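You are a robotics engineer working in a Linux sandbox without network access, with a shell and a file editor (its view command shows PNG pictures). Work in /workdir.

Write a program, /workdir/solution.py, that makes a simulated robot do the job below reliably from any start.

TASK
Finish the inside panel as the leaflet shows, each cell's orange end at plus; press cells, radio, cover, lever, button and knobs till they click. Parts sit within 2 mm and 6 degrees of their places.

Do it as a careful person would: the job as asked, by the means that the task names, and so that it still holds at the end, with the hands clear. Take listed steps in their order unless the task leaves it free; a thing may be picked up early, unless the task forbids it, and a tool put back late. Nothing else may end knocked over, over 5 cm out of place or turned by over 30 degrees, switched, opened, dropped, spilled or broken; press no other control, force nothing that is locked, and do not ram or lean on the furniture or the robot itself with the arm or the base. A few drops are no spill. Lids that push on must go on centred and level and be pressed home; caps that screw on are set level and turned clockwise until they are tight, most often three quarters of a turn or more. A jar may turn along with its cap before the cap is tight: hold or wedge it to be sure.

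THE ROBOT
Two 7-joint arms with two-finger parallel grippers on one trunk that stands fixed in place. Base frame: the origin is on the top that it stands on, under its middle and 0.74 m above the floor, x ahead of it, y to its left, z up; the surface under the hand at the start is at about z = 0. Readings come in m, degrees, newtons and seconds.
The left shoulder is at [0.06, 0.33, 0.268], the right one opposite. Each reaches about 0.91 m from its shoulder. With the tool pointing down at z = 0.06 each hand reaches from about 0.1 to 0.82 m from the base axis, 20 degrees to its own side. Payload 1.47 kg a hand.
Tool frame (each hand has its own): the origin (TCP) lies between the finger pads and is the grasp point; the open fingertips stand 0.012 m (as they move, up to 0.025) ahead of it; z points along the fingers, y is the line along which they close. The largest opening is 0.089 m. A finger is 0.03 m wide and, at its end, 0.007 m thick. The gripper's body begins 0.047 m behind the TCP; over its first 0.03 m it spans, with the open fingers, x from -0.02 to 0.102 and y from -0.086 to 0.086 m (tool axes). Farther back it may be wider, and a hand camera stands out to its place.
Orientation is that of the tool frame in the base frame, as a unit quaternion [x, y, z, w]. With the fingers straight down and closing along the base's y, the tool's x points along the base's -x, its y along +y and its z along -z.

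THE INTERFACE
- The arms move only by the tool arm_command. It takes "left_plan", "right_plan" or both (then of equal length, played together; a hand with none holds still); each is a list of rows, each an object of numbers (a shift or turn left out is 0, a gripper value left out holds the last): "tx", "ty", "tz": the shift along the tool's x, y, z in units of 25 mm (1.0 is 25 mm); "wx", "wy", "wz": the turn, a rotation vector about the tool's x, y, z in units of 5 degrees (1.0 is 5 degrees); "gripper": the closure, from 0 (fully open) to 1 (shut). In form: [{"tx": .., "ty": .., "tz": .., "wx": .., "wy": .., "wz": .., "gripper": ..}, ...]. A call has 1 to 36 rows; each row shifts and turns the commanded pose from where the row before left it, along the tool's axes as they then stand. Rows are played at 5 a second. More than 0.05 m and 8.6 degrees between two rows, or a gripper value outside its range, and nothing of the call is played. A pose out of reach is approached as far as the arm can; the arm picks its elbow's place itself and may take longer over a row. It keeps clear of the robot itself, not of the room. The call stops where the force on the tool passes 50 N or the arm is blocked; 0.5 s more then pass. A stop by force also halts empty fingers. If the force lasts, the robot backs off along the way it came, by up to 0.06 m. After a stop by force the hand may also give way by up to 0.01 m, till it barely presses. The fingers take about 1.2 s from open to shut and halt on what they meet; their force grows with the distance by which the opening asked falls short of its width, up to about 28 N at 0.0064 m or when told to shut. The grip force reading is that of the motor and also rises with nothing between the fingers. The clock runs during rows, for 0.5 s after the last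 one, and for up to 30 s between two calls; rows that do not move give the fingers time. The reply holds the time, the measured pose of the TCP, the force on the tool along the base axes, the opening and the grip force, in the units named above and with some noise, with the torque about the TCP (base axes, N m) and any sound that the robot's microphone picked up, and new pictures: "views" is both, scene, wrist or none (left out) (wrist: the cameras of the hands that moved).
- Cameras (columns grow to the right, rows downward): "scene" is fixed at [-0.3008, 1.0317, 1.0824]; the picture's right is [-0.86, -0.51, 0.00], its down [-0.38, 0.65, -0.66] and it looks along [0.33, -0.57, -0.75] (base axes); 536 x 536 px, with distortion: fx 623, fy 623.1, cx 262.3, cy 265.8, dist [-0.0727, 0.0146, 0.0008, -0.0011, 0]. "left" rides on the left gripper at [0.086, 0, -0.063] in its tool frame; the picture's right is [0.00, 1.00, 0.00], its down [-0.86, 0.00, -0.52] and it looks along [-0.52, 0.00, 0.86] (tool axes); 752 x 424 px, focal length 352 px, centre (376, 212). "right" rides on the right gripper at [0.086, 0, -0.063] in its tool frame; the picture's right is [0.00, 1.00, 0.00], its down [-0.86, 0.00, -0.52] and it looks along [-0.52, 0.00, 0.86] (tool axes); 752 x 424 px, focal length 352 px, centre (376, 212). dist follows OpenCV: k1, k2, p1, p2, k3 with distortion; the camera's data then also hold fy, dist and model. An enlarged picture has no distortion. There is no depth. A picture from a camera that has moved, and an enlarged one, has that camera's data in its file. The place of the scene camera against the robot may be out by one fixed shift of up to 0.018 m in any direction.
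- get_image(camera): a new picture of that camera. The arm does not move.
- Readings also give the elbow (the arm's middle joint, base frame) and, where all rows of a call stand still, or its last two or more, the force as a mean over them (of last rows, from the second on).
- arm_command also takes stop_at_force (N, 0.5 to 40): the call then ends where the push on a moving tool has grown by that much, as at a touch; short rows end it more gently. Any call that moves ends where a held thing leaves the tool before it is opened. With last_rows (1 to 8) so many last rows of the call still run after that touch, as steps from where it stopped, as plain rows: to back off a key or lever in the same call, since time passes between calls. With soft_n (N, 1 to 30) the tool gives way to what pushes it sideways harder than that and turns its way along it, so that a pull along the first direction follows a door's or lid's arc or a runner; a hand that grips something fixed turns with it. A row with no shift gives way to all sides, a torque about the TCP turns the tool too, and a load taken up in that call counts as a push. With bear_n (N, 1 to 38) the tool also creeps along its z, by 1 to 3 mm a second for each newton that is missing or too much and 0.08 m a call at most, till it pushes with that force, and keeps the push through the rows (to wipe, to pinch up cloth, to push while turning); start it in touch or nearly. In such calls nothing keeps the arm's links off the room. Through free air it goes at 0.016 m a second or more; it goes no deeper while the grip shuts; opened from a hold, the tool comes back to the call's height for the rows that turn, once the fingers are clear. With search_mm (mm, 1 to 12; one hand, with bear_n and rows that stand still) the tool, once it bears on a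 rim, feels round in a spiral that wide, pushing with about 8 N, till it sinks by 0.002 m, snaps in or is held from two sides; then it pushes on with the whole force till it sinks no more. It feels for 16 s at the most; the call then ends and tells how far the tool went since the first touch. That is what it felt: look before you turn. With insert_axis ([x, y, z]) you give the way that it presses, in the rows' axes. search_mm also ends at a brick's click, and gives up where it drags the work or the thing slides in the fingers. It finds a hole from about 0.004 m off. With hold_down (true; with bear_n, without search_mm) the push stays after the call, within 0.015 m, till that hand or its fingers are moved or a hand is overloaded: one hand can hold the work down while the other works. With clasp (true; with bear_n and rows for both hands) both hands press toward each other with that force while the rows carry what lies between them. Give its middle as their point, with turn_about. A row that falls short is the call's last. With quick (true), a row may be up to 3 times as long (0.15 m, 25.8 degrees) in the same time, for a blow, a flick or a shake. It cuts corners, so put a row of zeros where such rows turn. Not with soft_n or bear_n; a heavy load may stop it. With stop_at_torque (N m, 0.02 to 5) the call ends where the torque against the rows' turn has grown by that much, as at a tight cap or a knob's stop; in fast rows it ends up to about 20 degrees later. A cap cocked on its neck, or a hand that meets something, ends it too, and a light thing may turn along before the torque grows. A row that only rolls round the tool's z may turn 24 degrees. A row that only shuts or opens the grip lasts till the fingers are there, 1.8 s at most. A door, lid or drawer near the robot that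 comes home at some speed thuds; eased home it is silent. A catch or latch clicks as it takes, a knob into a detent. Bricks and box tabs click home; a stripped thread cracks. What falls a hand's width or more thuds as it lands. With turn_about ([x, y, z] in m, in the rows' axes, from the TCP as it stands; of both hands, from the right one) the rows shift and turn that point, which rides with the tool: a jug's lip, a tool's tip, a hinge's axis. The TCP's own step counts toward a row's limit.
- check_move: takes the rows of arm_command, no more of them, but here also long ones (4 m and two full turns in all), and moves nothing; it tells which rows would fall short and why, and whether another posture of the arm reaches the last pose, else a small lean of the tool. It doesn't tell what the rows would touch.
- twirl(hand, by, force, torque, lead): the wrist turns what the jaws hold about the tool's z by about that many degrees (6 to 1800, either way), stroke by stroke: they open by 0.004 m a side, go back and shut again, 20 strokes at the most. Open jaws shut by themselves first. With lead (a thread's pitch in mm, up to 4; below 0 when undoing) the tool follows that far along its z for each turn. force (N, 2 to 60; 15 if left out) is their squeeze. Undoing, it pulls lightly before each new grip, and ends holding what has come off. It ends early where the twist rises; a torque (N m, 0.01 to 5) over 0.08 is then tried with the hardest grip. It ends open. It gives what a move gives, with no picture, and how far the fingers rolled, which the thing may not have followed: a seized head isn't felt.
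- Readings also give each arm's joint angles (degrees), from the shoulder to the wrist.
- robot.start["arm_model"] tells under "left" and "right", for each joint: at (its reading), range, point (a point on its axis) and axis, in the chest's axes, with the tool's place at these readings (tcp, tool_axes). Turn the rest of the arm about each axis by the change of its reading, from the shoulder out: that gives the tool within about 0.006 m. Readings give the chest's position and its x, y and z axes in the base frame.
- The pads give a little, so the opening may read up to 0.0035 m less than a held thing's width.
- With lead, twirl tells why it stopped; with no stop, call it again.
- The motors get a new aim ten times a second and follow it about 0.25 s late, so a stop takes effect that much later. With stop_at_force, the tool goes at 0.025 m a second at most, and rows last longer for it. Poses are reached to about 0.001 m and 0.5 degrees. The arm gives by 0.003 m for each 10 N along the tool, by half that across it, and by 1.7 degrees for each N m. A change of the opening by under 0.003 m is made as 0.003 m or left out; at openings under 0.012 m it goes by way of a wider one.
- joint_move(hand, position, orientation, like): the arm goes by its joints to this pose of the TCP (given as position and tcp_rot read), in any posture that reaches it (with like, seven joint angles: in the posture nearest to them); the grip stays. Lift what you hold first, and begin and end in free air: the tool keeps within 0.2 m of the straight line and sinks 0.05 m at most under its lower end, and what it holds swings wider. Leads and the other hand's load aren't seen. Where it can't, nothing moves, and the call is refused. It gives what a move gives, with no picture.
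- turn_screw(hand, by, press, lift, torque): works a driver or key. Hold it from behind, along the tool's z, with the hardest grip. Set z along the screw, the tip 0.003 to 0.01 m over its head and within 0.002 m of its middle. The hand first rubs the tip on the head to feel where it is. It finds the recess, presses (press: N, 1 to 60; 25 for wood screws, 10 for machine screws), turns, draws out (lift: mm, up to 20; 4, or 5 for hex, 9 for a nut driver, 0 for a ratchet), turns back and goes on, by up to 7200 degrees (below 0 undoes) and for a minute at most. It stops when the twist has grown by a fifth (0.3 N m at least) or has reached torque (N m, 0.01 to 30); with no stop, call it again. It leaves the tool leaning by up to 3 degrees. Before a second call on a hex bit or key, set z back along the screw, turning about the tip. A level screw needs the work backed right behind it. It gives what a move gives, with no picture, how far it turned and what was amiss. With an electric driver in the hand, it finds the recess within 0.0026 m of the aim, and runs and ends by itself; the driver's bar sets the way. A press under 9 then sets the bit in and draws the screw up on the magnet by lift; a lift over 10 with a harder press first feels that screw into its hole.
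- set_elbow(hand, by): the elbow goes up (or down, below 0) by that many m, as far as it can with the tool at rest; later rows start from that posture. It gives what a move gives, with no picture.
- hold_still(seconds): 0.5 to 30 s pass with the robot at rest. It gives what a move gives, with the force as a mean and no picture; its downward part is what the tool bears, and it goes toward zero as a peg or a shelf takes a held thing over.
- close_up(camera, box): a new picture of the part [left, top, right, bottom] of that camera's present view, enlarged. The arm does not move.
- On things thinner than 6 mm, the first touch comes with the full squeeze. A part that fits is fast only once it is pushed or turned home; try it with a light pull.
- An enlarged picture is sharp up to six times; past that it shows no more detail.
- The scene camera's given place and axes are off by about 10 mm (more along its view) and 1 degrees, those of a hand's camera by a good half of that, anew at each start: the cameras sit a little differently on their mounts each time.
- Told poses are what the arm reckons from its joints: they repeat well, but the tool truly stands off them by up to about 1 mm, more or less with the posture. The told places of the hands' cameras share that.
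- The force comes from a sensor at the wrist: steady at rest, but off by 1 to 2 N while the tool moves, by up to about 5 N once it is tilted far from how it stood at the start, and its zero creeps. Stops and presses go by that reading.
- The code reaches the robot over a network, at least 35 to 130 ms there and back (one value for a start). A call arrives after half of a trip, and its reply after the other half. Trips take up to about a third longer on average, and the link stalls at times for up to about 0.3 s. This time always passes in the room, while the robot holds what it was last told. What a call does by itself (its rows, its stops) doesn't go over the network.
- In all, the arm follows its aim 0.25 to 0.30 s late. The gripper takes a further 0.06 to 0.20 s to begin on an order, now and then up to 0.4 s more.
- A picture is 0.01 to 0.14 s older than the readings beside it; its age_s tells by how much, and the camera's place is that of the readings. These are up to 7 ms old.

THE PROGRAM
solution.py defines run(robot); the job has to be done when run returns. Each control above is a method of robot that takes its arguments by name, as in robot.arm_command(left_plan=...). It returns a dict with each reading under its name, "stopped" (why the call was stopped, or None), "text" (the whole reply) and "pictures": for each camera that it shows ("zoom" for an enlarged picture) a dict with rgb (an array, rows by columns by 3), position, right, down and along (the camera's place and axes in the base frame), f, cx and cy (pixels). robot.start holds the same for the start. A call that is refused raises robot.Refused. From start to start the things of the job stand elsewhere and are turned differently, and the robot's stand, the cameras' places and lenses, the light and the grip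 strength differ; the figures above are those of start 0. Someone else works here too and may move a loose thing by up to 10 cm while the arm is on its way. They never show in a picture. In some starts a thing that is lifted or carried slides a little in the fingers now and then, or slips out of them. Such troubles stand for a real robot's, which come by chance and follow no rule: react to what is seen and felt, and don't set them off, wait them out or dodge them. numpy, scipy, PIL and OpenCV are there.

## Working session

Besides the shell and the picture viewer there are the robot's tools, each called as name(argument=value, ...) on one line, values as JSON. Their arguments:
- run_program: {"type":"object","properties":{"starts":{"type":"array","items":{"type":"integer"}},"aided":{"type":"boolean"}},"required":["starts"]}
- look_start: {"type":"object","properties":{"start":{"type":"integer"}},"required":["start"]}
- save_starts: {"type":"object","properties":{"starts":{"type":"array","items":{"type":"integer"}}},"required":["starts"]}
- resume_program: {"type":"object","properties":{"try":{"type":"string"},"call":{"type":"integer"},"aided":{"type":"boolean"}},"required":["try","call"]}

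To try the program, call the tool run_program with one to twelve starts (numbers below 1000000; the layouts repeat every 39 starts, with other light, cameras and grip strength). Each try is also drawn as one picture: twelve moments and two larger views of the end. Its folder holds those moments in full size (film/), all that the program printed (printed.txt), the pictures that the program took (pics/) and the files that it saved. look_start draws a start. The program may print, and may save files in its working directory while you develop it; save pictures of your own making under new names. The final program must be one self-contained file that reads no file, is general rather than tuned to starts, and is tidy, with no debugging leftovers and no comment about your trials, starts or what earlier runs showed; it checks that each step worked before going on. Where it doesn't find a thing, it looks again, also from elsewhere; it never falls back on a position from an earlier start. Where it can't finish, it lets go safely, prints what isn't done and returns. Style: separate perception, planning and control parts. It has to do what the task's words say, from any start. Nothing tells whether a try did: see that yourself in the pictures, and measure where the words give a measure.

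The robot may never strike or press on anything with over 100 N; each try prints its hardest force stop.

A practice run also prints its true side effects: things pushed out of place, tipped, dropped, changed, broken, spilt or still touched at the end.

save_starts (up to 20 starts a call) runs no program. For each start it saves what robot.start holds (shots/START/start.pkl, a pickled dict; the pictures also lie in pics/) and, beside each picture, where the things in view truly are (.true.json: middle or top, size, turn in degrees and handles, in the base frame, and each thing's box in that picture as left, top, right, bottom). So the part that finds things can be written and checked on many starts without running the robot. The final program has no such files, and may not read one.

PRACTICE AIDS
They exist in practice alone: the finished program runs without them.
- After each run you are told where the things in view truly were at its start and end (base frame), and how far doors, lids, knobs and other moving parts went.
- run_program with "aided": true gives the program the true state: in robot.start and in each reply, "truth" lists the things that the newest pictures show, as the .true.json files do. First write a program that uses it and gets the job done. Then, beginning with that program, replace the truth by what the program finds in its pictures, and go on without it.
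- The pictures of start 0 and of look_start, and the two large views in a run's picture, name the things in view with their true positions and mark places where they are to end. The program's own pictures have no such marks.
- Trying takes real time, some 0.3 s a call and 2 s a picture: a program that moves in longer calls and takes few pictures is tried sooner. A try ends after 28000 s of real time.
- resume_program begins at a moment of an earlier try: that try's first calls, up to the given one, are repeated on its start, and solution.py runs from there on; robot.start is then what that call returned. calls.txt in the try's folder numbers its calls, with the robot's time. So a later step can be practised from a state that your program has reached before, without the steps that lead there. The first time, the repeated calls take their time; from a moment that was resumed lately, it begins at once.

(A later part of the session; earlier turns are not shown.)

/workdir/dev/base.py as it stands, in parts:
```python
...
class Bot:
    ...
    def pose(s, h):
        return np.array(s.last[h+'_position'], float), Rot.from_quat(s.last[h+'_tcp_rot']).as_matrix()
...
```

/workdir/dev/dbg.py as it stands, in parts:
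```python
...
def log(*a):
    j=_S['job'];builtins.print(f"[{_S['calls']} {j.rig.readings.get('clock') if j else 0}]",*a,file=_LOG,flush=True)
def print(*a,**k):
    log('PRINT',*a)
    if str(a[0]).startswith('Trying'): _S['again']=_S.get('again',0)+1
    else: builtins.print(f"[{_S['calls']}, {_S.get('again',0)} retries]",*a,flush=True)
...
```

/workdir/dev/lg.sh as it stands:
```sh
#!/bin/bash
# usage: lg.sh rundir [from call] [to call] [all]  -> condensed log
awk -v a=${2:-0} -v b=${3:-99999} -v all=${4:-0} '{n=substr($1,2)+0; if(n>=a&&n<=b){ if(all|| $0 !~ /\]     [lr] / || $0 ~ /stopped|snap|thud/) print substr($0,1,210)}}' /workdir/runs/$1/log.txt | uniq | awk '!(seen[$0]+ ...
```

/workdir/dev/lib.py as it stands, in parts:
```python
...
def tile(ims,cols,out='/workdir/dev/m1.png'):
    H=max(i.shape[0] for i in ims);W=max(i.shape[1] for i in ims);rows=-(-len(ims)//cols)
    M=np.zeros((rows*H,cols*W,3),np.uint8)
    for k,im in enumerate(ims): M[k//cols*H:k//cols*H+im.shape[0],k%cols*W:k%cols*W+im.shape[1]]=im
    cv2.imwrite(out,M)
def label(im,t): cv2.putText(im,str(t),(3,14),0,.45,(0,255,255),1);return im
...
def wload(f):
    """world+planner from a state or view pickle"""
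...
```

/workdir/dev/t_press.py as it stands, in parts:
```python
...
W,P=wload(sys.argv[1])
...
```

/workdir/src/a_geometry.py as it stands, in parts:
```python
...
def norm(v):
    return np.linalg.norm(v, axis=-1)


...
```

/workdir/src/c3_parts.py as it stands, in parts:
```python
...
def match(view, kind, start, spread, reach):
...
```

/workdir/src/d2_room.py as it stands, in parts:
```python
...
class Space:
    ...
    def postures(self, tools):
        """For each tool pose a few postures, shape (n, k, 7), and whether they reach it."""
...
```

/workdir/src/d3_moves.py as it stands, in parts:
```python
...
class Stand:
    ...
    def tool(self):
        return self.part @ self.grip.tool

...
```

```bash
cd /workdir; cat src/b3_arm.py src/b1_hand.py; cat src/c1_fit.py
```

```text
# ======================================================================================
# Models: the arms
# ======================================================================================

FOLDED = np.array([0, 0, 0, 180, 0, 0, 0.0])

# Chains of balls (x, y, z, radius) round each link of the folded right arm, measured from its foot; the left arm
# is its mirror image. The foot and the fingers also have the larger balls that the robot itself keeps free.
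LINK_CHAINS = [
    [[(0, 0, 20, 48), (0, 0, 140, 48)], [(-50, 0, 35, 30), (-70, 0, 35, 28)], [(-24, 0, 82, 64), (14, 0, 85, 64)]],
    [[(0, 0, 170, 48), (0, 0, 268, 50), (0, 45, 268, 48)]],
    [[(0, 70, 268, 50), (0, 70, 385, 50), (0, 0, 385, 48)]],
    [[(0, 0, 420, 44), (0, 0, 480, 44), (52, 25, 561, 46), (52, -20, 561, 44)]],
    [[(52, -62, 561, 46), (130, -62, 525, 44), (130, -62, 425, 44), (130, 0, 425, 44)]],
    [[(130, 0, 385, 41), (130, 0, 218, 41)]],
    [[(130, 58, 218, 42), (206, 10, 210, 42), (206, 0, 150, 42)]],
]
# The same for the hand, in the tool frame.
HAND_CHAINS = [
    [(0, 0, -140, 42), (2, 0, -85, 40)], [(2, -35, -72, 32), (2, 35, -72, 32)], [(-42, 0, -103, 28)],
    [(45, 0, -112, 22), (92, 0, -82, 29)],
]


def ball_chain(stations, pitch=24.0):
    stations = np.array(stations, float)
    runs = [np.linspace(a, b, int(norm(b[:3] - a[:3]) / pitch) + 2)[1:] for a, b in zip(stations, stations[1:])]
    return np.concatenate([stations[:1], *runs])


def hand_balls(gap):
    """Balls (x, y, z, radius) that cover the hand, in the tool frame."""
    out, tip = gap / 2, tip_reach(gap)
    fingers = [(x, side * (out + y), z, radius) for side in (1, -1) for x, y, z, radius in (
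        (0, 0, tip - 14, 29), (0, 12, tip - 48, 21), (0, 22, -62, 24))]
    return np.concatenate([ball_chain(chain) for chain in HAND_CHAINS] + [fingers])


class Arm:
    """Forward and inverse kinematics for many postures at once."""

    def __init__(self, model, chest):
        self.limits = np.array(model['range'], float)
        self.zero = np.array(model['at'], float)
        self.points = carry(chest, np.array(model['point']) * 1000)
        self.axes = unit(np.array(model['axis']) @ chest[:3, :3].T)
        axes = Rotation.from_matrix(np.array(model['tool_axes']).T).as_matrix()
        self.tool_at_zero = chest @ pose(np.array(model['tcp']) * 1000, axes)
        self.foot = self.points[0] * [1, 1, 0]
        self.sense = np.sign(self.axes[0, 2])
        unfold = [inverse(link) @ shift(*self.foot) for link in self.links(FOLDED[None])[0]]
        chains = [(k, ball_chain(chain)) for k, link in enumerate(LINK_CHAINS) for chain in link]
        self.link_of = np.concatenate([[k] * len(balls) for k, balls in chains])
        self.centres = np.concatenate([carry(unfold[k], balls[:, :3] * (1, self.sense, 1)) for k, balls in chains])
        self.radii = np.concatenate([balls[:, 3] for _, balls in chains])

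    def links(self, postures):
        """How each link (the foot first) has moved from the reference posture: (n, 8, 4, 4)."""
        angles = np.radians(postures - self.zero)
        links = np.tile(np.eye(4), (len(postures), 8, 1, 1))
        for k, (axis, point) in enumerate(zip(self.axes, self.points)):
            cross = np.cross(np.eye(3), axis)
            sin, cos = np.sin(angles[:, k, None, None]), np.cos(angles[:, k, None, None])
            joint = links[:, k + 1]
            joint[:, :3, :3] += sin * cross + (1 - cos) * (cross @ cross)
            joint[:, :3, 3] = point - joint[:, :3, :3] @ point
            links[:, k + 1] = links[:, k] @ joint
        return links

    def tool(self, postures):
        return (self.links(np.atleast_2d(postures))[:, 7] @ self.tool_at_zero).reshape(*np.shape(postures)[:-1], 4, 4)

    def balls(self, postures, on_tool):
        """Centres (n, m, 3), radii and link numbers of the balls round the arm and of those on its tool."""
        links = self.links(postures)
        link_of = np.r_[self.link_of, np.full(len(on_tool), 7)]
        centres = np.r_[self.centres, carry(self.tool_at_zero, on_tool[:, :3])]
        moved = links[:, link_of]
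        centres = np.einsum('nmij,mj->nmi', moved[..., :3, :3], centres) + moved[..., :3, 3]
        return centres, np.r_[self.radii, on_tool[:, 3]], link_of

    def solve(self, targets, seeds, rounds=30, relax=0.3):
        """Postures near the seeds for the tool poses, relaxed toward an upright elbow, and whether they reach."""
        q = np.array(seeds, float)
        for count in range(rounds + 1):
            links = self.links(q)
            tools = links[:, 7] @ self.tool_at_zero
            spin = Rotation.from_matrix(targets[..., :3, :3] @ tools[:, :3, :3].transpose(0, 2, 1)).as_rotvec()
            error = np.c_[(targets[..., :3, 3] - tools[:, :3, 3]) / 300, spin]
            if count == rounds:
                return q, (norm(error) < 0.004) & (self.slack(q) > 3)
            axes = np.einsum('nkij,kj->nki', links[:, :7, :3, :3], self.axes)
            points = np.einsum('nkij,kj->nki', links[:, :7, :3, :3], self.points) + links[:, :7, :3, 3]
            columns = np.concatenate([np.cross(axes, tools[:, None, :3, 3] - points) / 300, axes], axis=2)
            rows = columns.transpose(0, 2, 1)
            wish = 3 * (np.clip(q, self.limits[:, 0] + 20, self.limits[:, 1] - 20) - q) - q * [0, 0, 1, 0, 0, 0, 0]
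            wish = np.radians(wish) * relax * (count < rounds - 5)
            effort = np.linalg.solve(rows @ columns + 0.002 * np.eye(6), error[..., None] - rows @ wish[..., None])
            step = np.degrees(wish + (columns @ effort)[..., 0])
            q += step * np.minimum(1, 25 / np.maximum(np.abs(step).max(axis=1, keepdims=True), 1e-9))
            q[:, ::2] = (q[:, ::2] + 180) % 360 - 180
            q[:, 1::2] = np.clip(q[:, 1::2], *self.limits[1::2].T)

    def slack(self, postures):
        """Angle left to the nearest joint limit."""
        return np.minimum(postures - self.limits[:, 0], self.limits[:, 1] - postures).min(axis=-1)
# ======================================================================================
# Models: the hand
# ======================================================================================

FULL_GAP = 88.8
CAMERA = pose((86.2, 0, -62.9), Rotation.from_euler('zy', (90, -31.05), degrees=True).as_matrix())
FOCAL, PICTURE = 351.5, np.array([752, 424])
DOWN = turn(Y, 180)


def tip_reach(gap):
    """How far the fingertips stand ahead of the TCP; the linkage swings them on a circle."""
    return np.sqrt(55.0 ** 2 - (gap / 2 - 9.0) ** 2) - 30.0


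@functools.cache
def finger_shape(gap, ends_only=False):
    """Both fingers in the tool frame."""
    tip, solids = tip_reach(gap), []
    for side in (1, -1):
        for plate in (slab(32, 40, 2, 7, corner=4), slab(30, 38, 0, 2, corner=3)):
            solids.append(np.c_[plate[:, 0], side * (gap / 2 + plate[:, 2]), tip - 20 + plate[:, 1]])
        if not ends_only:
            solids.append(block((-8, 8), side * (gap / 2 + np.array([7, 13.5])), (tip - 50, tip - 7)))
            solids.append(block((-14, 14), side * (gap / 2 + np.array([2, 18])), (tip - 70, tip - 40)))
    return Shape(solids, spacing=0.7)


def hand_boxes(gap, opened):
    """Boxes (low, high) that hold the hand while it opens from one gap to another: the fingers, then the rest."""
    inner, outer, tip = gap / 2, opened / 2, max(tip_reach(gap), tip_reach(opened))
    fingers = np.array([[(-16, inner, tip - 42), (16, outer + 7, tip - 1.2)],
                        [(-13.5, inner, tip - 3), (13.5, outer + 7, tip)],
                        [(-8, inner + 7, tip - 42), (8, outer + 13.5, tip - 6.5)]])
    links = np.array([[(-16, inner, -50), (16, outer + 20, tip - 40)], [(-10, 20, -92), (10, outer + 42, -44)]])
    body = np.array([[(-24, -50, -85), (26, 50, -47)], [(-38, -50, -160), (38, 50, -85)],
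                     [(-58, -18, -122), (-38, 18, -84)], [(38, -8, -130), (80, 8, -85)],
                     [(73, -16, -102), (112, 16, -62)]])
    return [np.concatenate([boxes, np.sort(boxes * [1, -1, 1], axis=1), *more])
            for boxes, more in ((fingers, []), (links, [body]))]


@functools.cache
def hand_skin(gap, opened):
    """Points on the faces of the hand's boxes: those of the fingers, and those of the rest."""
    skins = []
    for boxes, pitch in zip(hand_boxes(gap, opened), (3.0, 12.0)):
        points = [(lattice(low, high, pitch), low, high) for low, high in boxes]
        skins.append(np.concatenate([p[((p == low) | (p == high)).any(axis=1)] for p, low, high in points]))
    return skins


def box_distance(boxes, points):
    """Distance from the nearest of the points (..., n, 3) to the nearest box."""
    points = points[..., None, :]
    outside = np.maximum(np.maximum(boxes[:, 0] - points, points - boxes[:, 1]), 0)
    return np.sqrt((outside ** 2).sum(axis=-1).min(axis=(-1, -2)))


# ======================================================================================
# Perception: pictures and the fitting of shapes to them
# ======================================================================================

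class View:
    """A hand camera's picture with the pose of the tool and of the camera (x to the right, y down, z along)."""

    def __init__(self, picture, tcp, mount):
        axes = Rotation.from_matrix(np.array([picture[k] for k in ('right', 'down', 'along')]).T).as_matrix()
        self.tool = pose(tcp, axes @ CAMERA[:3, :3].T)
        self.pose = self.tool @ mount
        self.focal = float(picture['f'])
        self.centre = np.array([picture['cx'], picture['cy']]) - 0.5
        self.rgb = np.asarray(picture['rgb'])
        self.size = np.array(self.rgb.shape[1::-1])
        self.blockers = []      # (shape, pose) of what is known to stand in the picture
        self.foreign = None     # for each pixel, how unlike the bare ground it is
        self.taken = None       # for each pixel, whether it shows something on which no part can lie

    def tone(self):
        return 255 * (self.rgb.astype(np.float32) / 255) ** 0.7

    def colour(self):
        """For each pixel, in logarithms: how much bluer than red it is, how poor in green, and how bright."""
        levels = np.log(cv2.GaussianBlur(self.rgb.astype(np.float32), (0, 0), 1.5) + 8)
        return levels @ np.array([[-1, 1, 1 / 3], [0, -2, 1 / 3], [1, 1, 1 / 3]], np.float32)

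    def placed(self, T):
        """The same picture as if the camera had this pose, with nothing in the way."""
        view = copy.copy(self)
        view.pose, view.blockers = T, []
        return view

    def window(self, point, pitch, half):
        """A square piece of the view round a point, with one pixel for each pitch mm there."""
        scale = self.depth(point) / self.focal / pitch
        view, offset = copy.copy(self), half - scale * self.project(point)
        view.focal, view.centre, view.size = scale * self.focal, scale * self.centre + offset, np.full(2, 2 * half + 1)
        for layer in ('tone', 'foreign', 'taken'):
            smooth = cv2.GaussianBlur(getattr(self, layer), (0, 0), 0.4 / scale)
            setattr(view, layer, cv2.warpAffine(smooth, np.c_[scale * np.eye(2), offset], view.size,
                                                borderMode=cv2.BORDER_REPLICATE))
        return view

    @property
    def eye(self):
        return self.pose[:3, 3]

    def depth(self, points):
        return (points - self.eye) @ self.pose[:3, 2]

    def project(self, points):
        local = (points - self.eye) @ self.pose[:3, :3]
        return local[..., :2] / np.maximum(local[..., 2:], 1.0) * self.focal + self.centre

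    def rays(self, pixels):
        flat = (np.asarray(pixels, float) - self.centre) / self.focal
        return np.concatenate([flat, np.ones_like(flat[..., :1])], axis=-1) @ self.pose[:3, :3].T

    def on_level(self, pixels, z):
        rays = self.rays(pixels)
        return self.eye + rays * ((z - self.eye[2]) / np.minimum(rays[..., 2:], -1e-3))

    def holds(self, pixels, margin=0.0):
        return ((pixels >= margin) & (pixels <= self.size - 1 - margin)).all(axis=-1)

    def blocked(self, points, skin=-0.5):
        """Whether one of the shapes known to be in the picture hides each point."""
        hidden = np.zeros(len(points), bool)
        for shape, T in self.blockers:
            back = inverse(T)
            hidden |= shape.hides(carry(back, points), carry(back, self.eye), skin)
        return hidden

    def cover(self, placed, margin=0.0, shrink=1):
        """The pixels that the (shape, pose) pairs cover, with a margin in mm, in a picture so many times smaller."""
        mask = np.zeros(self.size[::-1] // shrink, np.uint8)
        for shape, T in placed:
            for solid in shape.solids:
                corners = carry(inverse(self.pose) @ T, solid.corners)
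                front, back = corners[corners[:, 2] > 30], corners[corners[:, 2] <= 30, None]
                cuts = front + (back - front) * (front[:, 2:] - 30) / (front[:, 2:] - back[..., 2:])
                corners = np.r_[front, cuts.reshape(-1, 3)]
                if margin:
                    corners = (corners[:, None] + at_height(circle(2 * margin, 8), 0)).reshape(-1, 3)
                if len(corners):
                    pixels = (corners[:, :2] / corners[:, 2:] * self.focal + self.centre + 0.5) / shrink - 0.5
                    cv2.fillConvexPoly(mask, cv2.convexHull((pixels * 4).round().astype(np.int32)), 1, shift=2)
        return mask > 0

    @staticmethod
    def sample(image, pixels):
        grid = pixels.reshape(len(pixels), -1, 2).astype(np.float32)
        values = cv2.remap(image, grid[..., 0], grid[..., 1], cv2.INTER_LINEAR, borderMode=cv2.BORDER_REPLICATE)
        return values.reshape(*pixels.shape[:-1], *image.shape[2:])

    def edges_near(self, pixels, normals, reach, keep=5):
        """Offsets (pixels along the normals) and weights of the strongest edges near each pixel."""
        offsets = np.arange(-int(reach) - 4, int(reach) + 4.1, 0.5)
        along = normals[:, ::-1] * [1, -1]
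        lines = pixels[:, None] + offsets[:, None] * normals[:, None]
        profile = sum(self.sample(self.tone, lines + k * along[:, None]) for k in (-2, -1, 0, 1, 2)) / 5
        slope = 2 * norm(ndimage.gaussian_filter1d(profile, 1.4, axis=1, order=1))
        before, here, after = slope[:, 5:-7], slope[:, 6:-6], slope[:, 7:-5]
        broad = ndimage.minimum_filter1d(slope, 13, axis=1)[:, 6:-6]
        strength = np.where((here > before) & (here >= after), np.maximum(here - broad - 1.0, 0), 0)
        place = offsets[6:-6] + 0.25 * (before - after) / np.minimum(before - 2 * here + after, -1e-6)
        best = np.argsort(-strength, axis=1)[:, :keep]
        strength = np.take_along_axis(strength, best, axis=1)
        return np.take_along_axis(place, best, axis=1), strength / (strength + 3.0)


@dataclass
class Fit:
    pose: np.ndarray
    support: float              # share of the edges in sight that the pictures confirm
    outline: float              # the same for the outline alone
    length: float               # of the edges in sight, as they appear


def edge_evidence(view, shape, T, frame, reach, most):
    """For the edge points in sight: how they move with the frame, and the picture's edges near them (mm)."""
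    index, rim = shape.seen_from(carry(inverse(T), view.eye))
    points = carry(T, shape.points[index])
    usable = np.flatnonzero(view.holds(view.project(points), 4) & (view.depth(points) > 20))
    usable = usable[~view.blocked(points[usable])]
    stride = shape.spacing * max(1, len(usable) / most)
    usable = usable[np.linspace(0, len(usable) - 1, min(most, len(usable))).astype(int)]
    index, rim, points = index[usable], rim[usable], points[usable]
    pixels = view.project(points)
    along = view.project(points + shape.tangents[index] @ T[:3, :3].T * 0.1) - pixels
    scale = view.focal / view.depth(points)
    usable = norm(along) > 0.02 * scale
    if usable.sum() < 6:
        return None
    rim, points, pixels, scale = rim[usable], points[usable], pixels[usable], scale[usable]
    normals, lengths = unit(along[usable])[:, ::-1] * [1, -1], stride * norm(along[usable]) / scale / 0.1
    motions = [np.broadcast_to(axis, points.shape) for axis in frame[:3, :3].T]
    motions += [np.radians(np.cross(axis, points - frame[:3, 3])) for axis in frame[:3, :3].T]
    rates = np.array([((view.project(points + 0.01 * m) - pixels) * normals).sum(axis=1) for m in motions]).T
    offsets, weights = view.edges_near(pixels, normals, np.clip(reach * np.median(scale), 3, 70))
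    return rates * 100 / scale[:, None], offsets / scale[:, None], weights, 1 / scale, rim, lengths


def fit_shape(sights, start, spread, frame=None, reach=3.0, most=400):
    """Moves a shape until its edges lie on those of the pictures.

    sights lists (view, shape) or (view, shape, offset), the offset leading from the fitted pose to the
    shape's pose in that view. spread tells how far the start may be off along and about the frame's axes.
    """
    spread = np.maximum(np.asarray(spread, float), 1e-4)
    local = np.eye(4) if frame is None else inverse(start) @ frame
    random = np.random.default_rng(0)
    T, total = start, np.zeros(6)
    while True:
        found = [edge_evidence(view, shape, (offset[0] if offset else np.eye(4)) @ T,
                               (offset[0] if offset else np.eye(4)) @ T @ local, 1.5 * reach, most)
                 for view, shape, *offset in sights]
        found = [item for item in found if item]
        if not found:
            return Fit(start, 0.0, 0.0, 0.0)
        rates, offsets, weights, pixel, rim, lengths = (np.concatenate(column) for column in zip(*found))
        fine = np.hypot(0.08, 0.45 * pixel)
        steps = np.zeros((1, 6))
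        if reach > 0.5:
            steps = random.normal(size=(400, 6)) * spread
            motion = np.sqrt(((steps @ rates.T) ** 2).mean(axis=1))
            steps *= np.minimum(1, random.uniform(0.1, 0.8, 400) * reach / np.maximum(motion, 1e-6))[:, None]
            steps[0] = 0
        for width, count in zip(np.geomspace(max(reach / 4, 0.1), max(reach / 12, 0.05), 7), (24, 16, 12, 8, 6, 4, 1)):
            sigma = np.maximum(width, fine)
            error = offsets - (steps @ rates.T)[..., None]
            near = weights * np.exp(-0.5 * (error / sigma[:, None]) ** 2)
            merit = near.max(axis=2).sum(axis=1) - 1.5 * (((total + steps) / spread) ** 2).sum(axis=1)
            best = np.argsort(-merit)[:count]
            steps, error, near = steps[best], error[best], near[best]
            share = near.max(axis=2) / sigma ** 2
            pull = (near ** 3 * error).sum(axis=2) / np.maximum((near ** 3).sum(axis=2), 1e-30)
            information = (rates.T * share[:, None]) @ rates / 3
            gradient = (share * pull) @ rates / 3 - (total + steps) / spread ** 2
            steps = steps + np.linalg.solve(information + np.diag(spread ** -2), gradient[..., None])[..., 0]
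        T = T @ local @ twist(steps[0]) @ inverse(local)
        total += steps[0]
        if reach <= 0.35:
            agree = (weights * np.exp(-0.5 * (error[0] / np.hypot(0.15, 1.5 * fine)[:, None]) ** 2)).max(axis=1)
            return Fit(T, agree.mean(), agree[rim].mean() if rim.any() else 0.0, lengths.sum())
        reach = max(reach / 2.2, 0.35)
```

```bash
cd /workdir; ls runs/032_start188/pics | sed -n 1,400p | awk -F_ '$1>=326 && $1<=345' | tr '\n' ' '; cat runs/032_start188/printed.txt | cut -c1-300 | tail; ls runs/032_start188/*.txt runs/032_start188/*.json 2>/dev/null; ls runs/032_start188/pics | wc -l;  ls runs/032_start188/pics | head -5
```

```text
[1387, 16 retries] Stopped, as the lever is nowhere to be seen. Not fitted: lever, button, privacy knob, thumb knob.
[1389, 16 retries] end clock 7092.3 cpu 13067 wall 19521
runs/032_start188/calls.txt
runs/032_start188/log.txt
runs/032_start188/printed.txt
1110
000_left.json
000_left.png
000_right.json
000_right.png
000_scene.json
```

View /workdir/runs/032_start188/film.png

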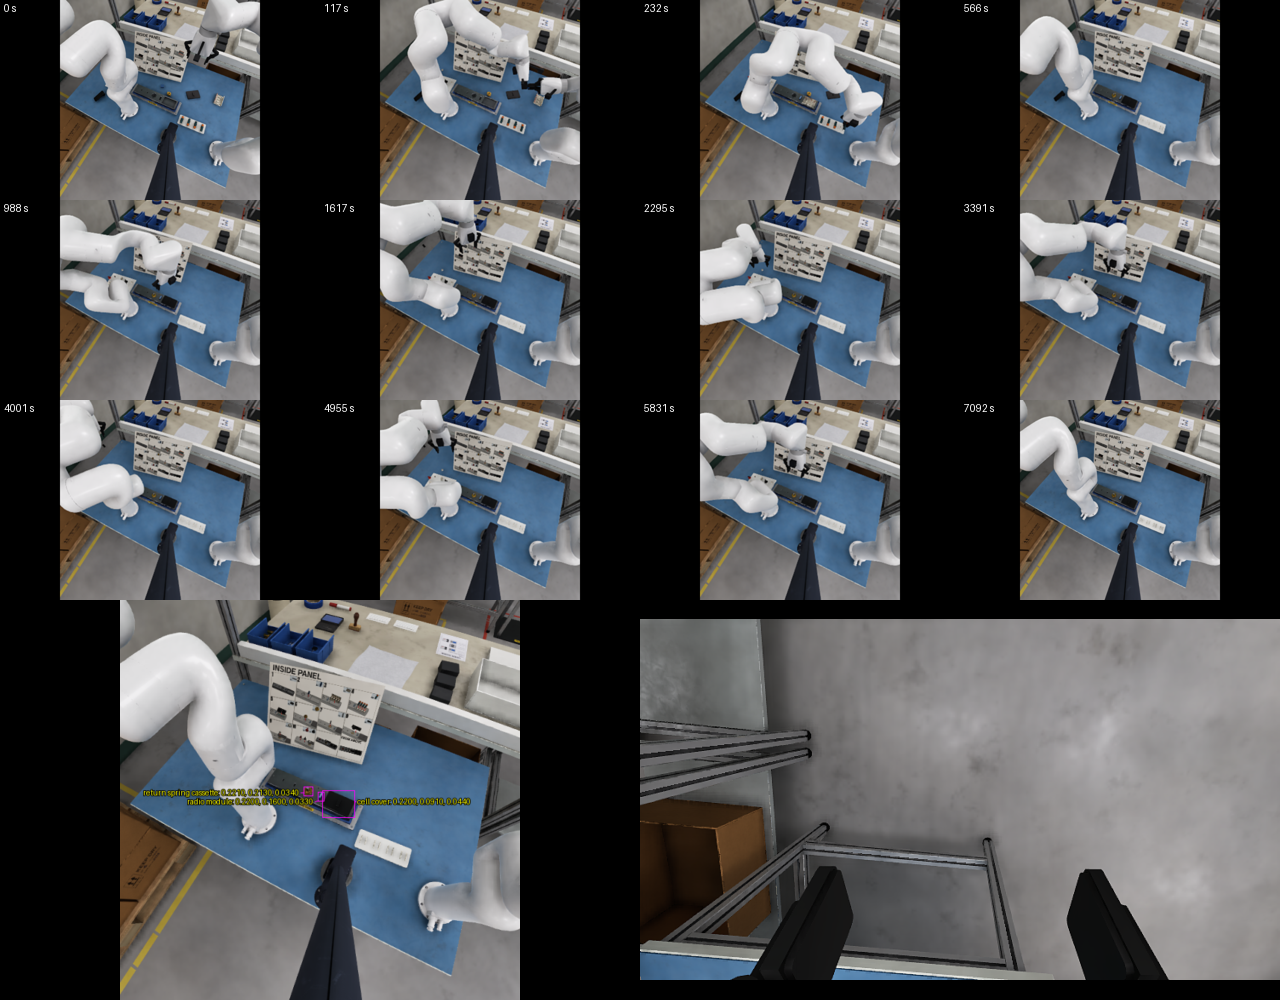

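```bash
cd /workdir; grep -n "get_image\|close_up" runs/032_start188/calls.txt | awk '{print NR, $0}' | awk -F'[: ]' '$3>=320 && $3<=336' ; ls runs/032_start188/pics | sed -n 190,230p | tr '\n' ' '; cat runs/032_start188/pics/$(ls runs/032_start188/pics | grep json | sed -n 100p) | head -c 600; sed -n 325,330p runs/032_start188/calls.txt
```

```text
68 321:321 602.4 s close_up
69 326:326 610.8 s close_up
70 332:332 624.8 s get_image
71 334:334 626.9 s get_image
72 335:335 627.2 s close_up
1142_zoom.png 1143_left.json 1143_left.png 1144_zoom.json 1144_zoom.png 1146_left.json 1146_left.png 1147_zoom.json 1147_zoom.png 1149_left.json 1149_left.png 114_zoom.json 114_zoom.png 1150_zoom.json 1150_zoom.png 1152_left.json 1152_left.png 1153_zoom.json 1153_zoom.png 1155_zoom.json 1155_zoom.png 1157_zoom.json 1157_zoom.png 1159_zoom.json 1159_zoom.png 1161_zoom.json 1161_zoom.png 1163_zoom.json 1163_zoom.png 1165_zoom.json 1165_zoom.png 1168_zoom.json 1168_zoom.png 1171_zoom.json 1171_zoom.png 1173_zoom.json 1173_zoom.png 1175_zoom.json 1175_zoom.png 1178_zoom.json 1178_zoom.png {"position": [0.3677, 0.2147, 0.2479], "right": [-0.5008, -0.8656, -0.0007], "down": [-0.6508, 0.376, 0.6597], "along": [-0.5708, 0.3308, -0.7515], "f": 351.5, "cx": 376.0, "cy": 212.0, "age_s": 0.049}325 610.7 s arm_command
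326 610.8 s close_up
327 614.8 s joint_move
328 616.8 s joint_move
329 619.4 s hold_still
330 622.7 s arm_command
```

```bash
cd /workdir; python3 -c "
exec(open('dev/lib.py').read())
r='runs/032_start188/pics/'
fs=[sorted(glob.glob(r+'%d_*png'%n))[0] for n in (321,326,332,334)]
tile([label(cv2.resize(cv2.imread(f),None,fx=.8,fy=.8),f[-14:]) for f in fs],2)"
```

```text
Traceback (most recent call last):
  File "<string>", line 4, in <module>
    fs=[sorted(glob.glob(r+'%d_*png'%n))[0] for n in (321,326,332,334)]
        ~~~~~~~~~~~~~~~~~~~~~~~~~~~~~~~~^^^
IndexError: list index out of range
```

View /workdir/dev/m1.png

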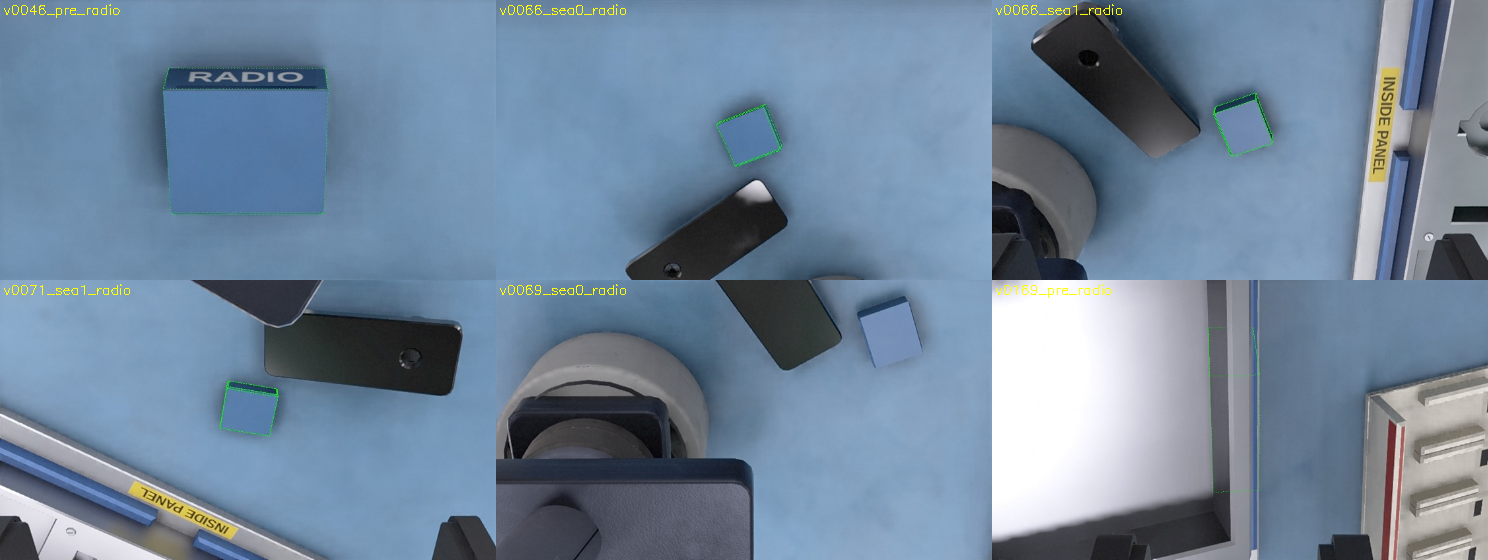

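```bash
cd /workdir; ls runs/032_start188/pics | grep png | sort -n | awk -F_ '$1>=315 && $1<=340' | tr '\n' ' '; python3 -c "
exec(open('dev/lib.py').read())
r='runs/032_start188/pics/'
fs=sorted([f for f in glob.glob(r+'*png') if 318<=int(f.split('/')[-1].split('_')[0])<=334])[:4]
tile([label(cv2.resize(cv2.imread(f),None,fx=.8,fy=.8),f[-14:]) for f in fs],2)"
```

```text
316_right.png 317_zoom.png 328_zoom.png 333_zoom.png 338_zoom.png 
```

```bash
cd /workdir; python3 -c "
exec(open('dev/lib.py').read())
r='runs/032_start188/pics/'
fs=sorted(glob.glob(r+'*png'),key=lambda f:int(f.split('/')[-1].split('_')[0]))[3:]
tile([label(cv2.resize(cv2.imread(f),None,fx=.8,fy=.8),f[-14:]) for f in fs[67:71]],2)"
```

```text
(no output)
```

View /workdir/dev/m1.png

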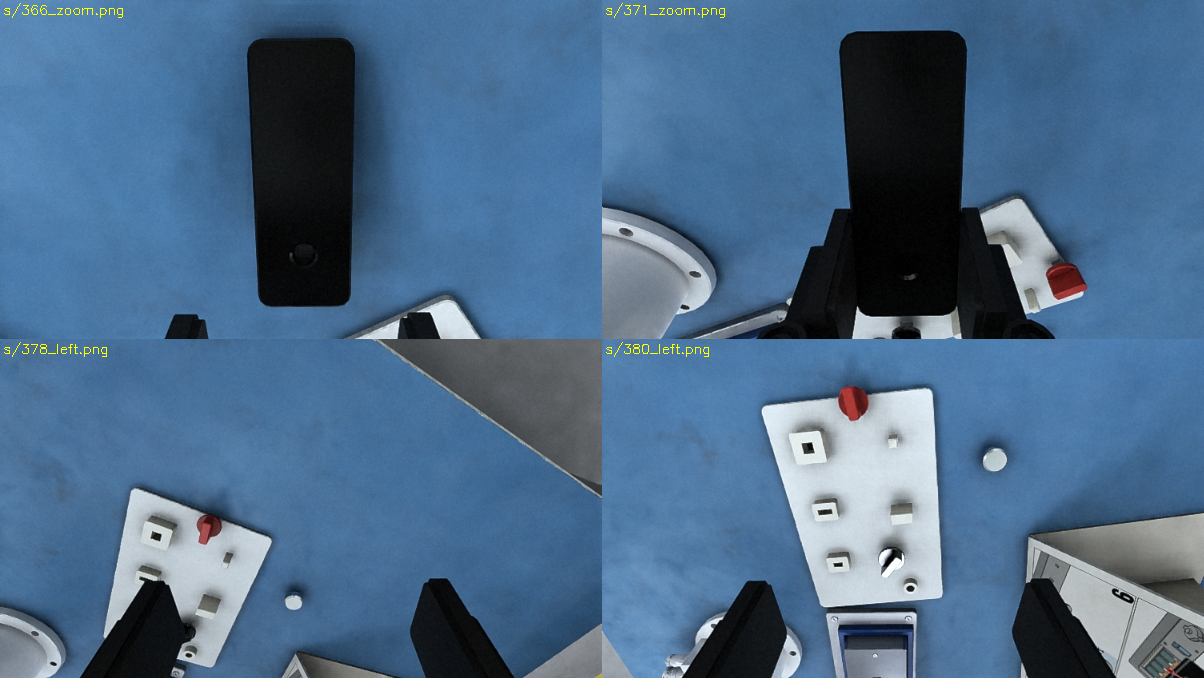

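```bash
cd /workdir; cat > dev/slips2.py <<'E'
exec(open('dev/lib.py').read())
import re
for r in sorted(sum((glob.glob(a) for a in sys.argv[1:]),[])):
    if not os.path.exists(r+'/log.txt'): continue
    L=open(r+'/log.txt',errors='ignore').read().split('\n')
    for i,l in enumerate(L):
        m=re.match(r'\[(\d+) ([\d.]+)\]   !! (\w+) the (.*) slipped',l)
        if m:
            n,t,ctl,name=m.groups()
            prev=next(x for x in L[i-1::-1] if re.match(r'\[\d+ [\d.]+\]     [lr] ',x))
            pm=re.match(r'\[(\d+) ([\d.]+)\]     ([lr]) (.*?) p \[(.*?)\]',prev);h={'l':'left','r':'right'}[pm[3]]
            f=sorted(f for f in glob.glob(r+'/s*.pkl') if int(f[-8:-4])>=int(n))
            try: W,P=wload(f[0])
            except Exception as e: continue
            p0=np.array(pm[5].split(),float)
            st=[p for p in W.patches if p.stray]
            if not st: continue
            at=st[-1].pose[:2,3];tool=min((W.arms[k].tool(W.postures[k])[:3,3] for k in W.arms),key=lambda q:norm(q[:2]-at))
            c=next((x for x in L[i:] if 'confirm '+name in x and 'None' not in x),None)
            end=np.array(re.findall(r'\[([^\[\]]*)\]$',c)[0].split(),float) if c else np.full(3,np.nan)
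            print(r[5:],n,ctl[:5],name[:7].ljust(7),'from',p0.round(),'dt %.1f'%(float(t)-float(pm[2])-2.6),'tool',tool.round(),'end',end.round(),'flew',round(norm(end[:2]-at)) if c else None)
E
python3 dev/slips2.py 'runs/02[6-9]*' 'runs/03*' | sed 's/\. / /g; s/\.\]/]/g; s/  */ /g'
```

```text
026_start78 47 arm_c radio from [388 339 26] dt 1.8 tool [387 339 81] end [362 335 4] flew 12
026_start79 50 joint radio from [407 4 82] dt 9.7 tool [397 -33 108] end [416 -26 5] flew 25
026_start79 151 joint cell from [ 102 -830 366] dt 3.9 tool [466 511 343] end [ 253 -432 12] flew 969
029_start121 65 joint radio from [432 358 362] dt 1.4 tool [411 205 362] end [448 228 14] flew 62
029_start125 212 arm_c cell from [ 303 -452 36] dt 1.3 tool [ 303 -452 77] end [ 278 -545 12] flew 96
029_start127 203 arm_c cell from [ 262 -330 36] dt 2.1 tool [ 261 -330 91] end [ 344 -424 7] flew 133
031_start168 258 joint cassett from [184 107 91] dt 2.9 tool [211 77 120] end [159 83 9] flew 53
031_start171 280 joint cassett from [ 105 -831 366] dt 1.8 tool [ 365 -651 363] end [nan nan nan] flew None
031_start175 333 arm_c cell from [ 276 -266 66] dt 1.0 tool [ 276 -265 86] end [ 271 -259 39] flew 0
031_start175 352 arm_c cell from [ 275 -266 67] dt 0.8 tool [ 275 -265 87] end [ 271 -259 40] flew 1
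032_start180 226 arm_c cover from [508 -71 35] dt 1.6 tool [508 -71 86] end [517 -55 8] flew 19
032_start180 248 joint cover from [517 -54 91] dt 3.6 tool [511 -51 160] end [511 -46 8] flew 3
032_start182 75 joint radio from [ 105 -830 366] dt 4.5 tool [274 -23 168] end [108 -84 5] flew 163
032_start182 318 arm_c cover from [ 379 -214 35] dt 1.6 tool [ 379 -214 90] end [ 368 -224 9] flew 16
032_start182 503 joint thumb k from [475 314 94] dt 2.6 tool [369 178 106] end [342 54 13] flew 129
032_start182 565 joint thumb k from [272 120 155] dt 1.3 tool [271 120 105] end [295 112 46] flew 26
032_start188 329 joint lever from [131 643 119] dt 2.0 tool [267 648 173] end [221 387 22] flew 296
032_start189 55 joint radio from [ 130 -231 82] dt 2.5 tool [ 168 -186 111] end [ 162 -229 5] flew 39
032_start189 230 joint cell from [ 196 -502 92] dt 2.8 tool [ 276 -359 124] end [ 210 -455 12] flew 106
032_start189 340 joint cover from [ 365 -271 140] dt 1.1 tool [ 306 -261 122] end [ 372 -262 9] flew 67
032_start190 54 joint radio from [148 50 132] dt 1.4 tool [166 39 127] end [298 -59 45] flew 148
032_start191 239 joint cover from [ 348 -298 89] dt 2.8 tool [ 295 -116 116] end [ 297 -135 30] flew 20
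032_start191 288 arm_c cassett from [108 182 36] dt 1.6 tool [107 182 91] end [109 184 9] flew 2
032_start191 383 arm_c button from [191 303 33] dt 1.7 tool [191 303 81] end [194 298 8] flew 7
032_start191 459 arm_c thumb k from [338 466 44] dt 1.4 tool [338 466 85] end [349 522 11] flew 57
032_start193 96 joint carrier from [221 -44 152] dt 1.6 tool [220 -44 101] end [220 -58 38] flew 3
```

```bash
cd /workdir; dev/lg.sh 032_start193 376 500 0 | sed 's/array//g; s/  */ /g' | grep -v "plan_look\|ADVANCE" | cut -c1-170
```

```text
[377 748.8] recognise 6s [170.7 297.8] [ 50. 107.1] ['lever'] -> ('lever', 0.92, True, ([178.9, 300.4, 14.7]), 14, None)
[377 748.8] search 29s [170.7 297.8 0. ] [ 50. 107.1] lever -> (0.63, ([177.9, 305.3, 35.6]), 166, None)
[377 748.8] plan_take 28s right cost 19.7 tilt 30 w 24.0 open 38 short 0.0 grip [ 11.3 3. -8.7 3.9 -29.8 14.7]
[384 789.1] confirm lever [ 3.4 -1.7 2.1 -1. -0. 1. ] 0.81 [181.4 303.6 37.7]
[384 789.1] PRINT Trying again: the lever lies a little otherwise than it seemed.
[384 789.1] plan_take 27s right cost 20.3 tilt 26 w 24.0 open 38 short 0.0 grip [ 9.9 5.7 -8.4 7.9 -29.3 29.3]
[388 819.3] confirm lever [-0.1 0.4 0.1 -0. -0.1 0. ] 0.84 [181.3 304. 37.8]
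[393 828.8] PRINT Trying again: the fingers missed the lever.
[396 832.1] look round True [([182.0, 301.0], [35.0, 93.0])]
[401 841.2] search 33s [181.6 301.2 5. ] [35. 92.8] lever -> None
[404 875.1] search 116s [181.6 301.2 5. ] [35. 92.8] lever -> None
[406 907.9] recognise 8s [348.5 24.5] [28.3 29.7] ['privacy knob', 'thumb knob'] -> ('privacy knob', 0.85, False, ([347.8, 25.2, 13. ]), 0, None)
[423 934.6] SURVEY 7s [('EASEL', [514.0, 119.0]), ('FIXTURE', [220.0, 49.0]), ('HOUSING', [220.0, 49.0]), ('PARTS_BOARD', [213.0, 372.0]), ('CELL_BOARD', [198.0, -253.0])
[425 944.7] recognise 5s [170.8 304.2] [44.2 92.5] ['lever'] -> ('lever', 0.83, True, ([181.9, 296.1, 15.7]), 17, None)
[429 956.8] recognise 5s [170.8 304.2] [44.2 92.5] ['lever'] -> None
[429 956.8] search 27s [170.8 304.2 0. ] [44.2 92.5] lever -> None
[432 990.8] recognise 5s [170.8 304.2] [44.2 92.5] ['lever'] -> ('lever', 0.92, True, ([178.9, 299.7, 14.5]), 14, None)
[432 990.8] search 14s [170.8 304.2 0. ] [44.2 92.5] lever -> (0.87, ([178. , 299. , 13.5]), 15, None)
[435 1014.2] recognise 8s [ 91. 237.] [22. 26.] ['thumb knob', 'button', 'privacy knob'] -> ('button', 0.96, False, ([ 93.3, 234.8, 7.3]), 0, None)
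[435 1014.2] plan_take 25s left cost 24.8 tilt 15 w 35.0 open 49 short 0.0 grip [ 0. 6.9 38.5 110.4 110.4 -29.6]
[441 1053.2] confirm lever [ 3.4 -0.1 2.4 -0. -0.5 -0.2] 0.69 [181.4 298.9 15.9]
[441 1053.2] PRINT Trying again: the lever lies a little otherwise than it seemed.
[441 1053.2] plan_take 32s left cost 24.5 tilt 15 w 35.0 open 49 short 0.0 grip [ 0. 6.9 38.5 110.4 110.4 -29.6]
[444 1084.1] confirm lever [ 0.2 0.1 0.1 -0. -0. -0. ] 0.74 [181.6 299. 16. ]
[449 1092.0] in hand lever [ 0.6 -0.1 -0.5 0.1 -0.1 -0.1] sup 0.49 0.51
[449 1092.0] plan_put 0s left cost 8.6 tilt 30 w 34.8 open 39 short 0 grip [ 0. 6.5 38.9 110.4 110.2 -29.5]
[450 1094.5] !! joint_move the robot refused joint_move: it found no way there; nothing moved
[452 1097.1] !! joint_move the robot refused joint_move: it found no way there; nothing moved
[457 1100.8] in hand lever [-0.3 -0.1 -0.1 0.2 -0.1 1. ] sup 0.45 0.42
[457 1100.8] socket housing moved [0.1 1.8 0. 0. 0. 0.3] sup [0.5, 0.6] base [-0.5 -0.3 0. -0. 0. -0.5] at [219.5 62.5 43. ]
[459 1104.8] l rows16 stop_at_force=6 p [219.5 68.7 100. ] e [0. 0. 0.] gap 34.8 F [ 1.3 -0.1 -0.4] stopped in row 5 ( 
[461 1123.6] PRINT Trying again: the lever did not find its socket.
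[461 1123.6] plan_put 0s left cost 8.6 tilt 30 w 34.8 open 39 short 0 grip [ 0.1 6.6 38.7 109.5 111.3 -29.4]
[465 1125.7] in hand lever [ 3. -0.5 -0.2 0.1 4.6 -0.8] sup 0.54 0.56
[466 1127.6] PRINT Trying again: the lever has moved in the fingers.
[466 1127.6] plan_put 0s left cost 9.6 tilt 34 w 34.8 open 39 short 0 grip [ 0.5 5.4 39.4 107.3 107.6 -32.9]
[466 1127.6] !! joint_move the robot refused joint_move: it found no way there; nothing moved
[471 1130.1] in hand lever [-0.3 -0.1 0.1 0.2 -0.4 0.5] sup 0.58 0.61
[471 1130.1] socket housing moved [ 0. -0. 0. 0. -0. -0.3] sup [0.44, 0.57] base [-1. 0.6 -0. -0. -0. -0.3] at [219.1 63.5 43. ]
[473 1136.5] l rows16 stop_at_force=6 p [219.5 68.9 83.5] e [0. 0. 0.] gap 34.8 F [ 0.9 -0.3 -0.1] stopped in row 16 
[474 1138.1] l rows6 stop_at_force=18 p [219.9 68.6 83.6] e [0. 0. 0.] gap 34.8 F [ 0.8 -0.3 -0.5] stopped in row 5 ( 
[474 1138.1] lowered to 1.27
[476 1140.5] plan_press 0s left cost 0.0 tilt 0 w 0.0 open 0 short 0.0 grip [ -0. 0. 24.3 127.3 127.3 -0. ]
[478 1143.3] l joint_move p [207.8 54. 125.9] e [0. 0. 0.] gap 0.0 F [ 1.6 -1. 0.5] stopped (left hand): the held thing left the tool; the commanded pose is now the measu
[478 1143.3] PRINT Trying again: the left arm was stopped on its way.
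[478 1143.3] plan_press 0s left cost 0.0 tilt 0 w 0.0 open 0 short 0.0 grip [ -0. -0. 24.3 -127.3 127.3 0. ]
[482 1150.6] l rows9 stop_at_force=14 p [219. 63. 103.7] e [0. 0. 0.] gap 0.0 F [ 1.1 0.2 -0.6] stopped in row 6 ( 
[483 1153.1] l rows10 stop_at_force=28 p [219. 62.6 98.8] e [0. 0. 0.] gap 0.0 F [ 1.4 0. -0.9] stopped in row 10 snap 
[484 1154.8] pressed; clicks 1
[484 1154.8] plan_take 29s right cost 7.1 tilt 15 w 20.6 open 35 short 0.0 grip [ 2.4 -4.2 28.2 -148.4 85.7 19.5]
[492 1196.7] confirm button [-1.2 -0.4 -0.3 -0.2 0. -0. ] 0.99 [ 92.1 234.5 7. ]
[497 1204.7] in hand button [-0.4 -0.1 0.7 0. -0.1 -0.5] sup 0.78 0.79
[497 1204.7] plan_put 0s None
[497 1204.7] plan_exchange 0s None
[497 1204.7] plan_set_down 2s right cost 1.9 tilt 15 w 20.8 open 29 short 0 grip [ 2.9 -5.1 29.1 -148.3 86.2 19.4]
```

```bash
cd /workdir; ls runs/032_start193/ | grep jpg | awk -F_ '{n=substr($1,2)+0; if(n>=370&&n<=472) printf "%s ",$0}'; python3 -c "
exec(open('dev/lib.py').read())
r='runs/032_start193/'
ims=[label(cv2.resize(cv2.imread(r+f+'.jpg'),None,fx=.55,fy=.55),f) for f in ['v0377_sea0_lever','v0377_sea1_lever','v0401_sea0_lever','v0401_sea1_lever','v0404_sea1_lever','v0441_pre_lever','v0449_in_lever','v0457_in_lever','v0465_in_lever']]
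tile(ims,3)"
```

```text
v0377_rec_lever.jpg v0377_sea0_lever.jpg v0377_sea1_lever.jpg v0384_pre_lever.jpg v0388_pre_lever.jpg v0401_sea0_lever.jpg v0401_sea1_lever.jpg v0404_sea0_lever.jpg v0404_sea1_lever.jpg v0406_rec_privacy_knob.jpg v0425_rec_lever.jpg v0429_rec_none.jpg v0429_sea0_lever.jpg v0429_sea1_lever.jpg v0432_rec_lever.jpg v0432_sea0_lever.jpg v0432_sea1_lever.jpg v0435_rec_button.jpg v0441_pre_lever.jpg v0444_pre_lever.jpg v0449_in_lever.jpg v0457_in_lever.jpg v0457_sock0.jpg v0457_sock1.jpg v0465_in_lever.jpg v0471_in_lever.jpg v0471_sock0.jpg v0471_sock1.jpg 
```

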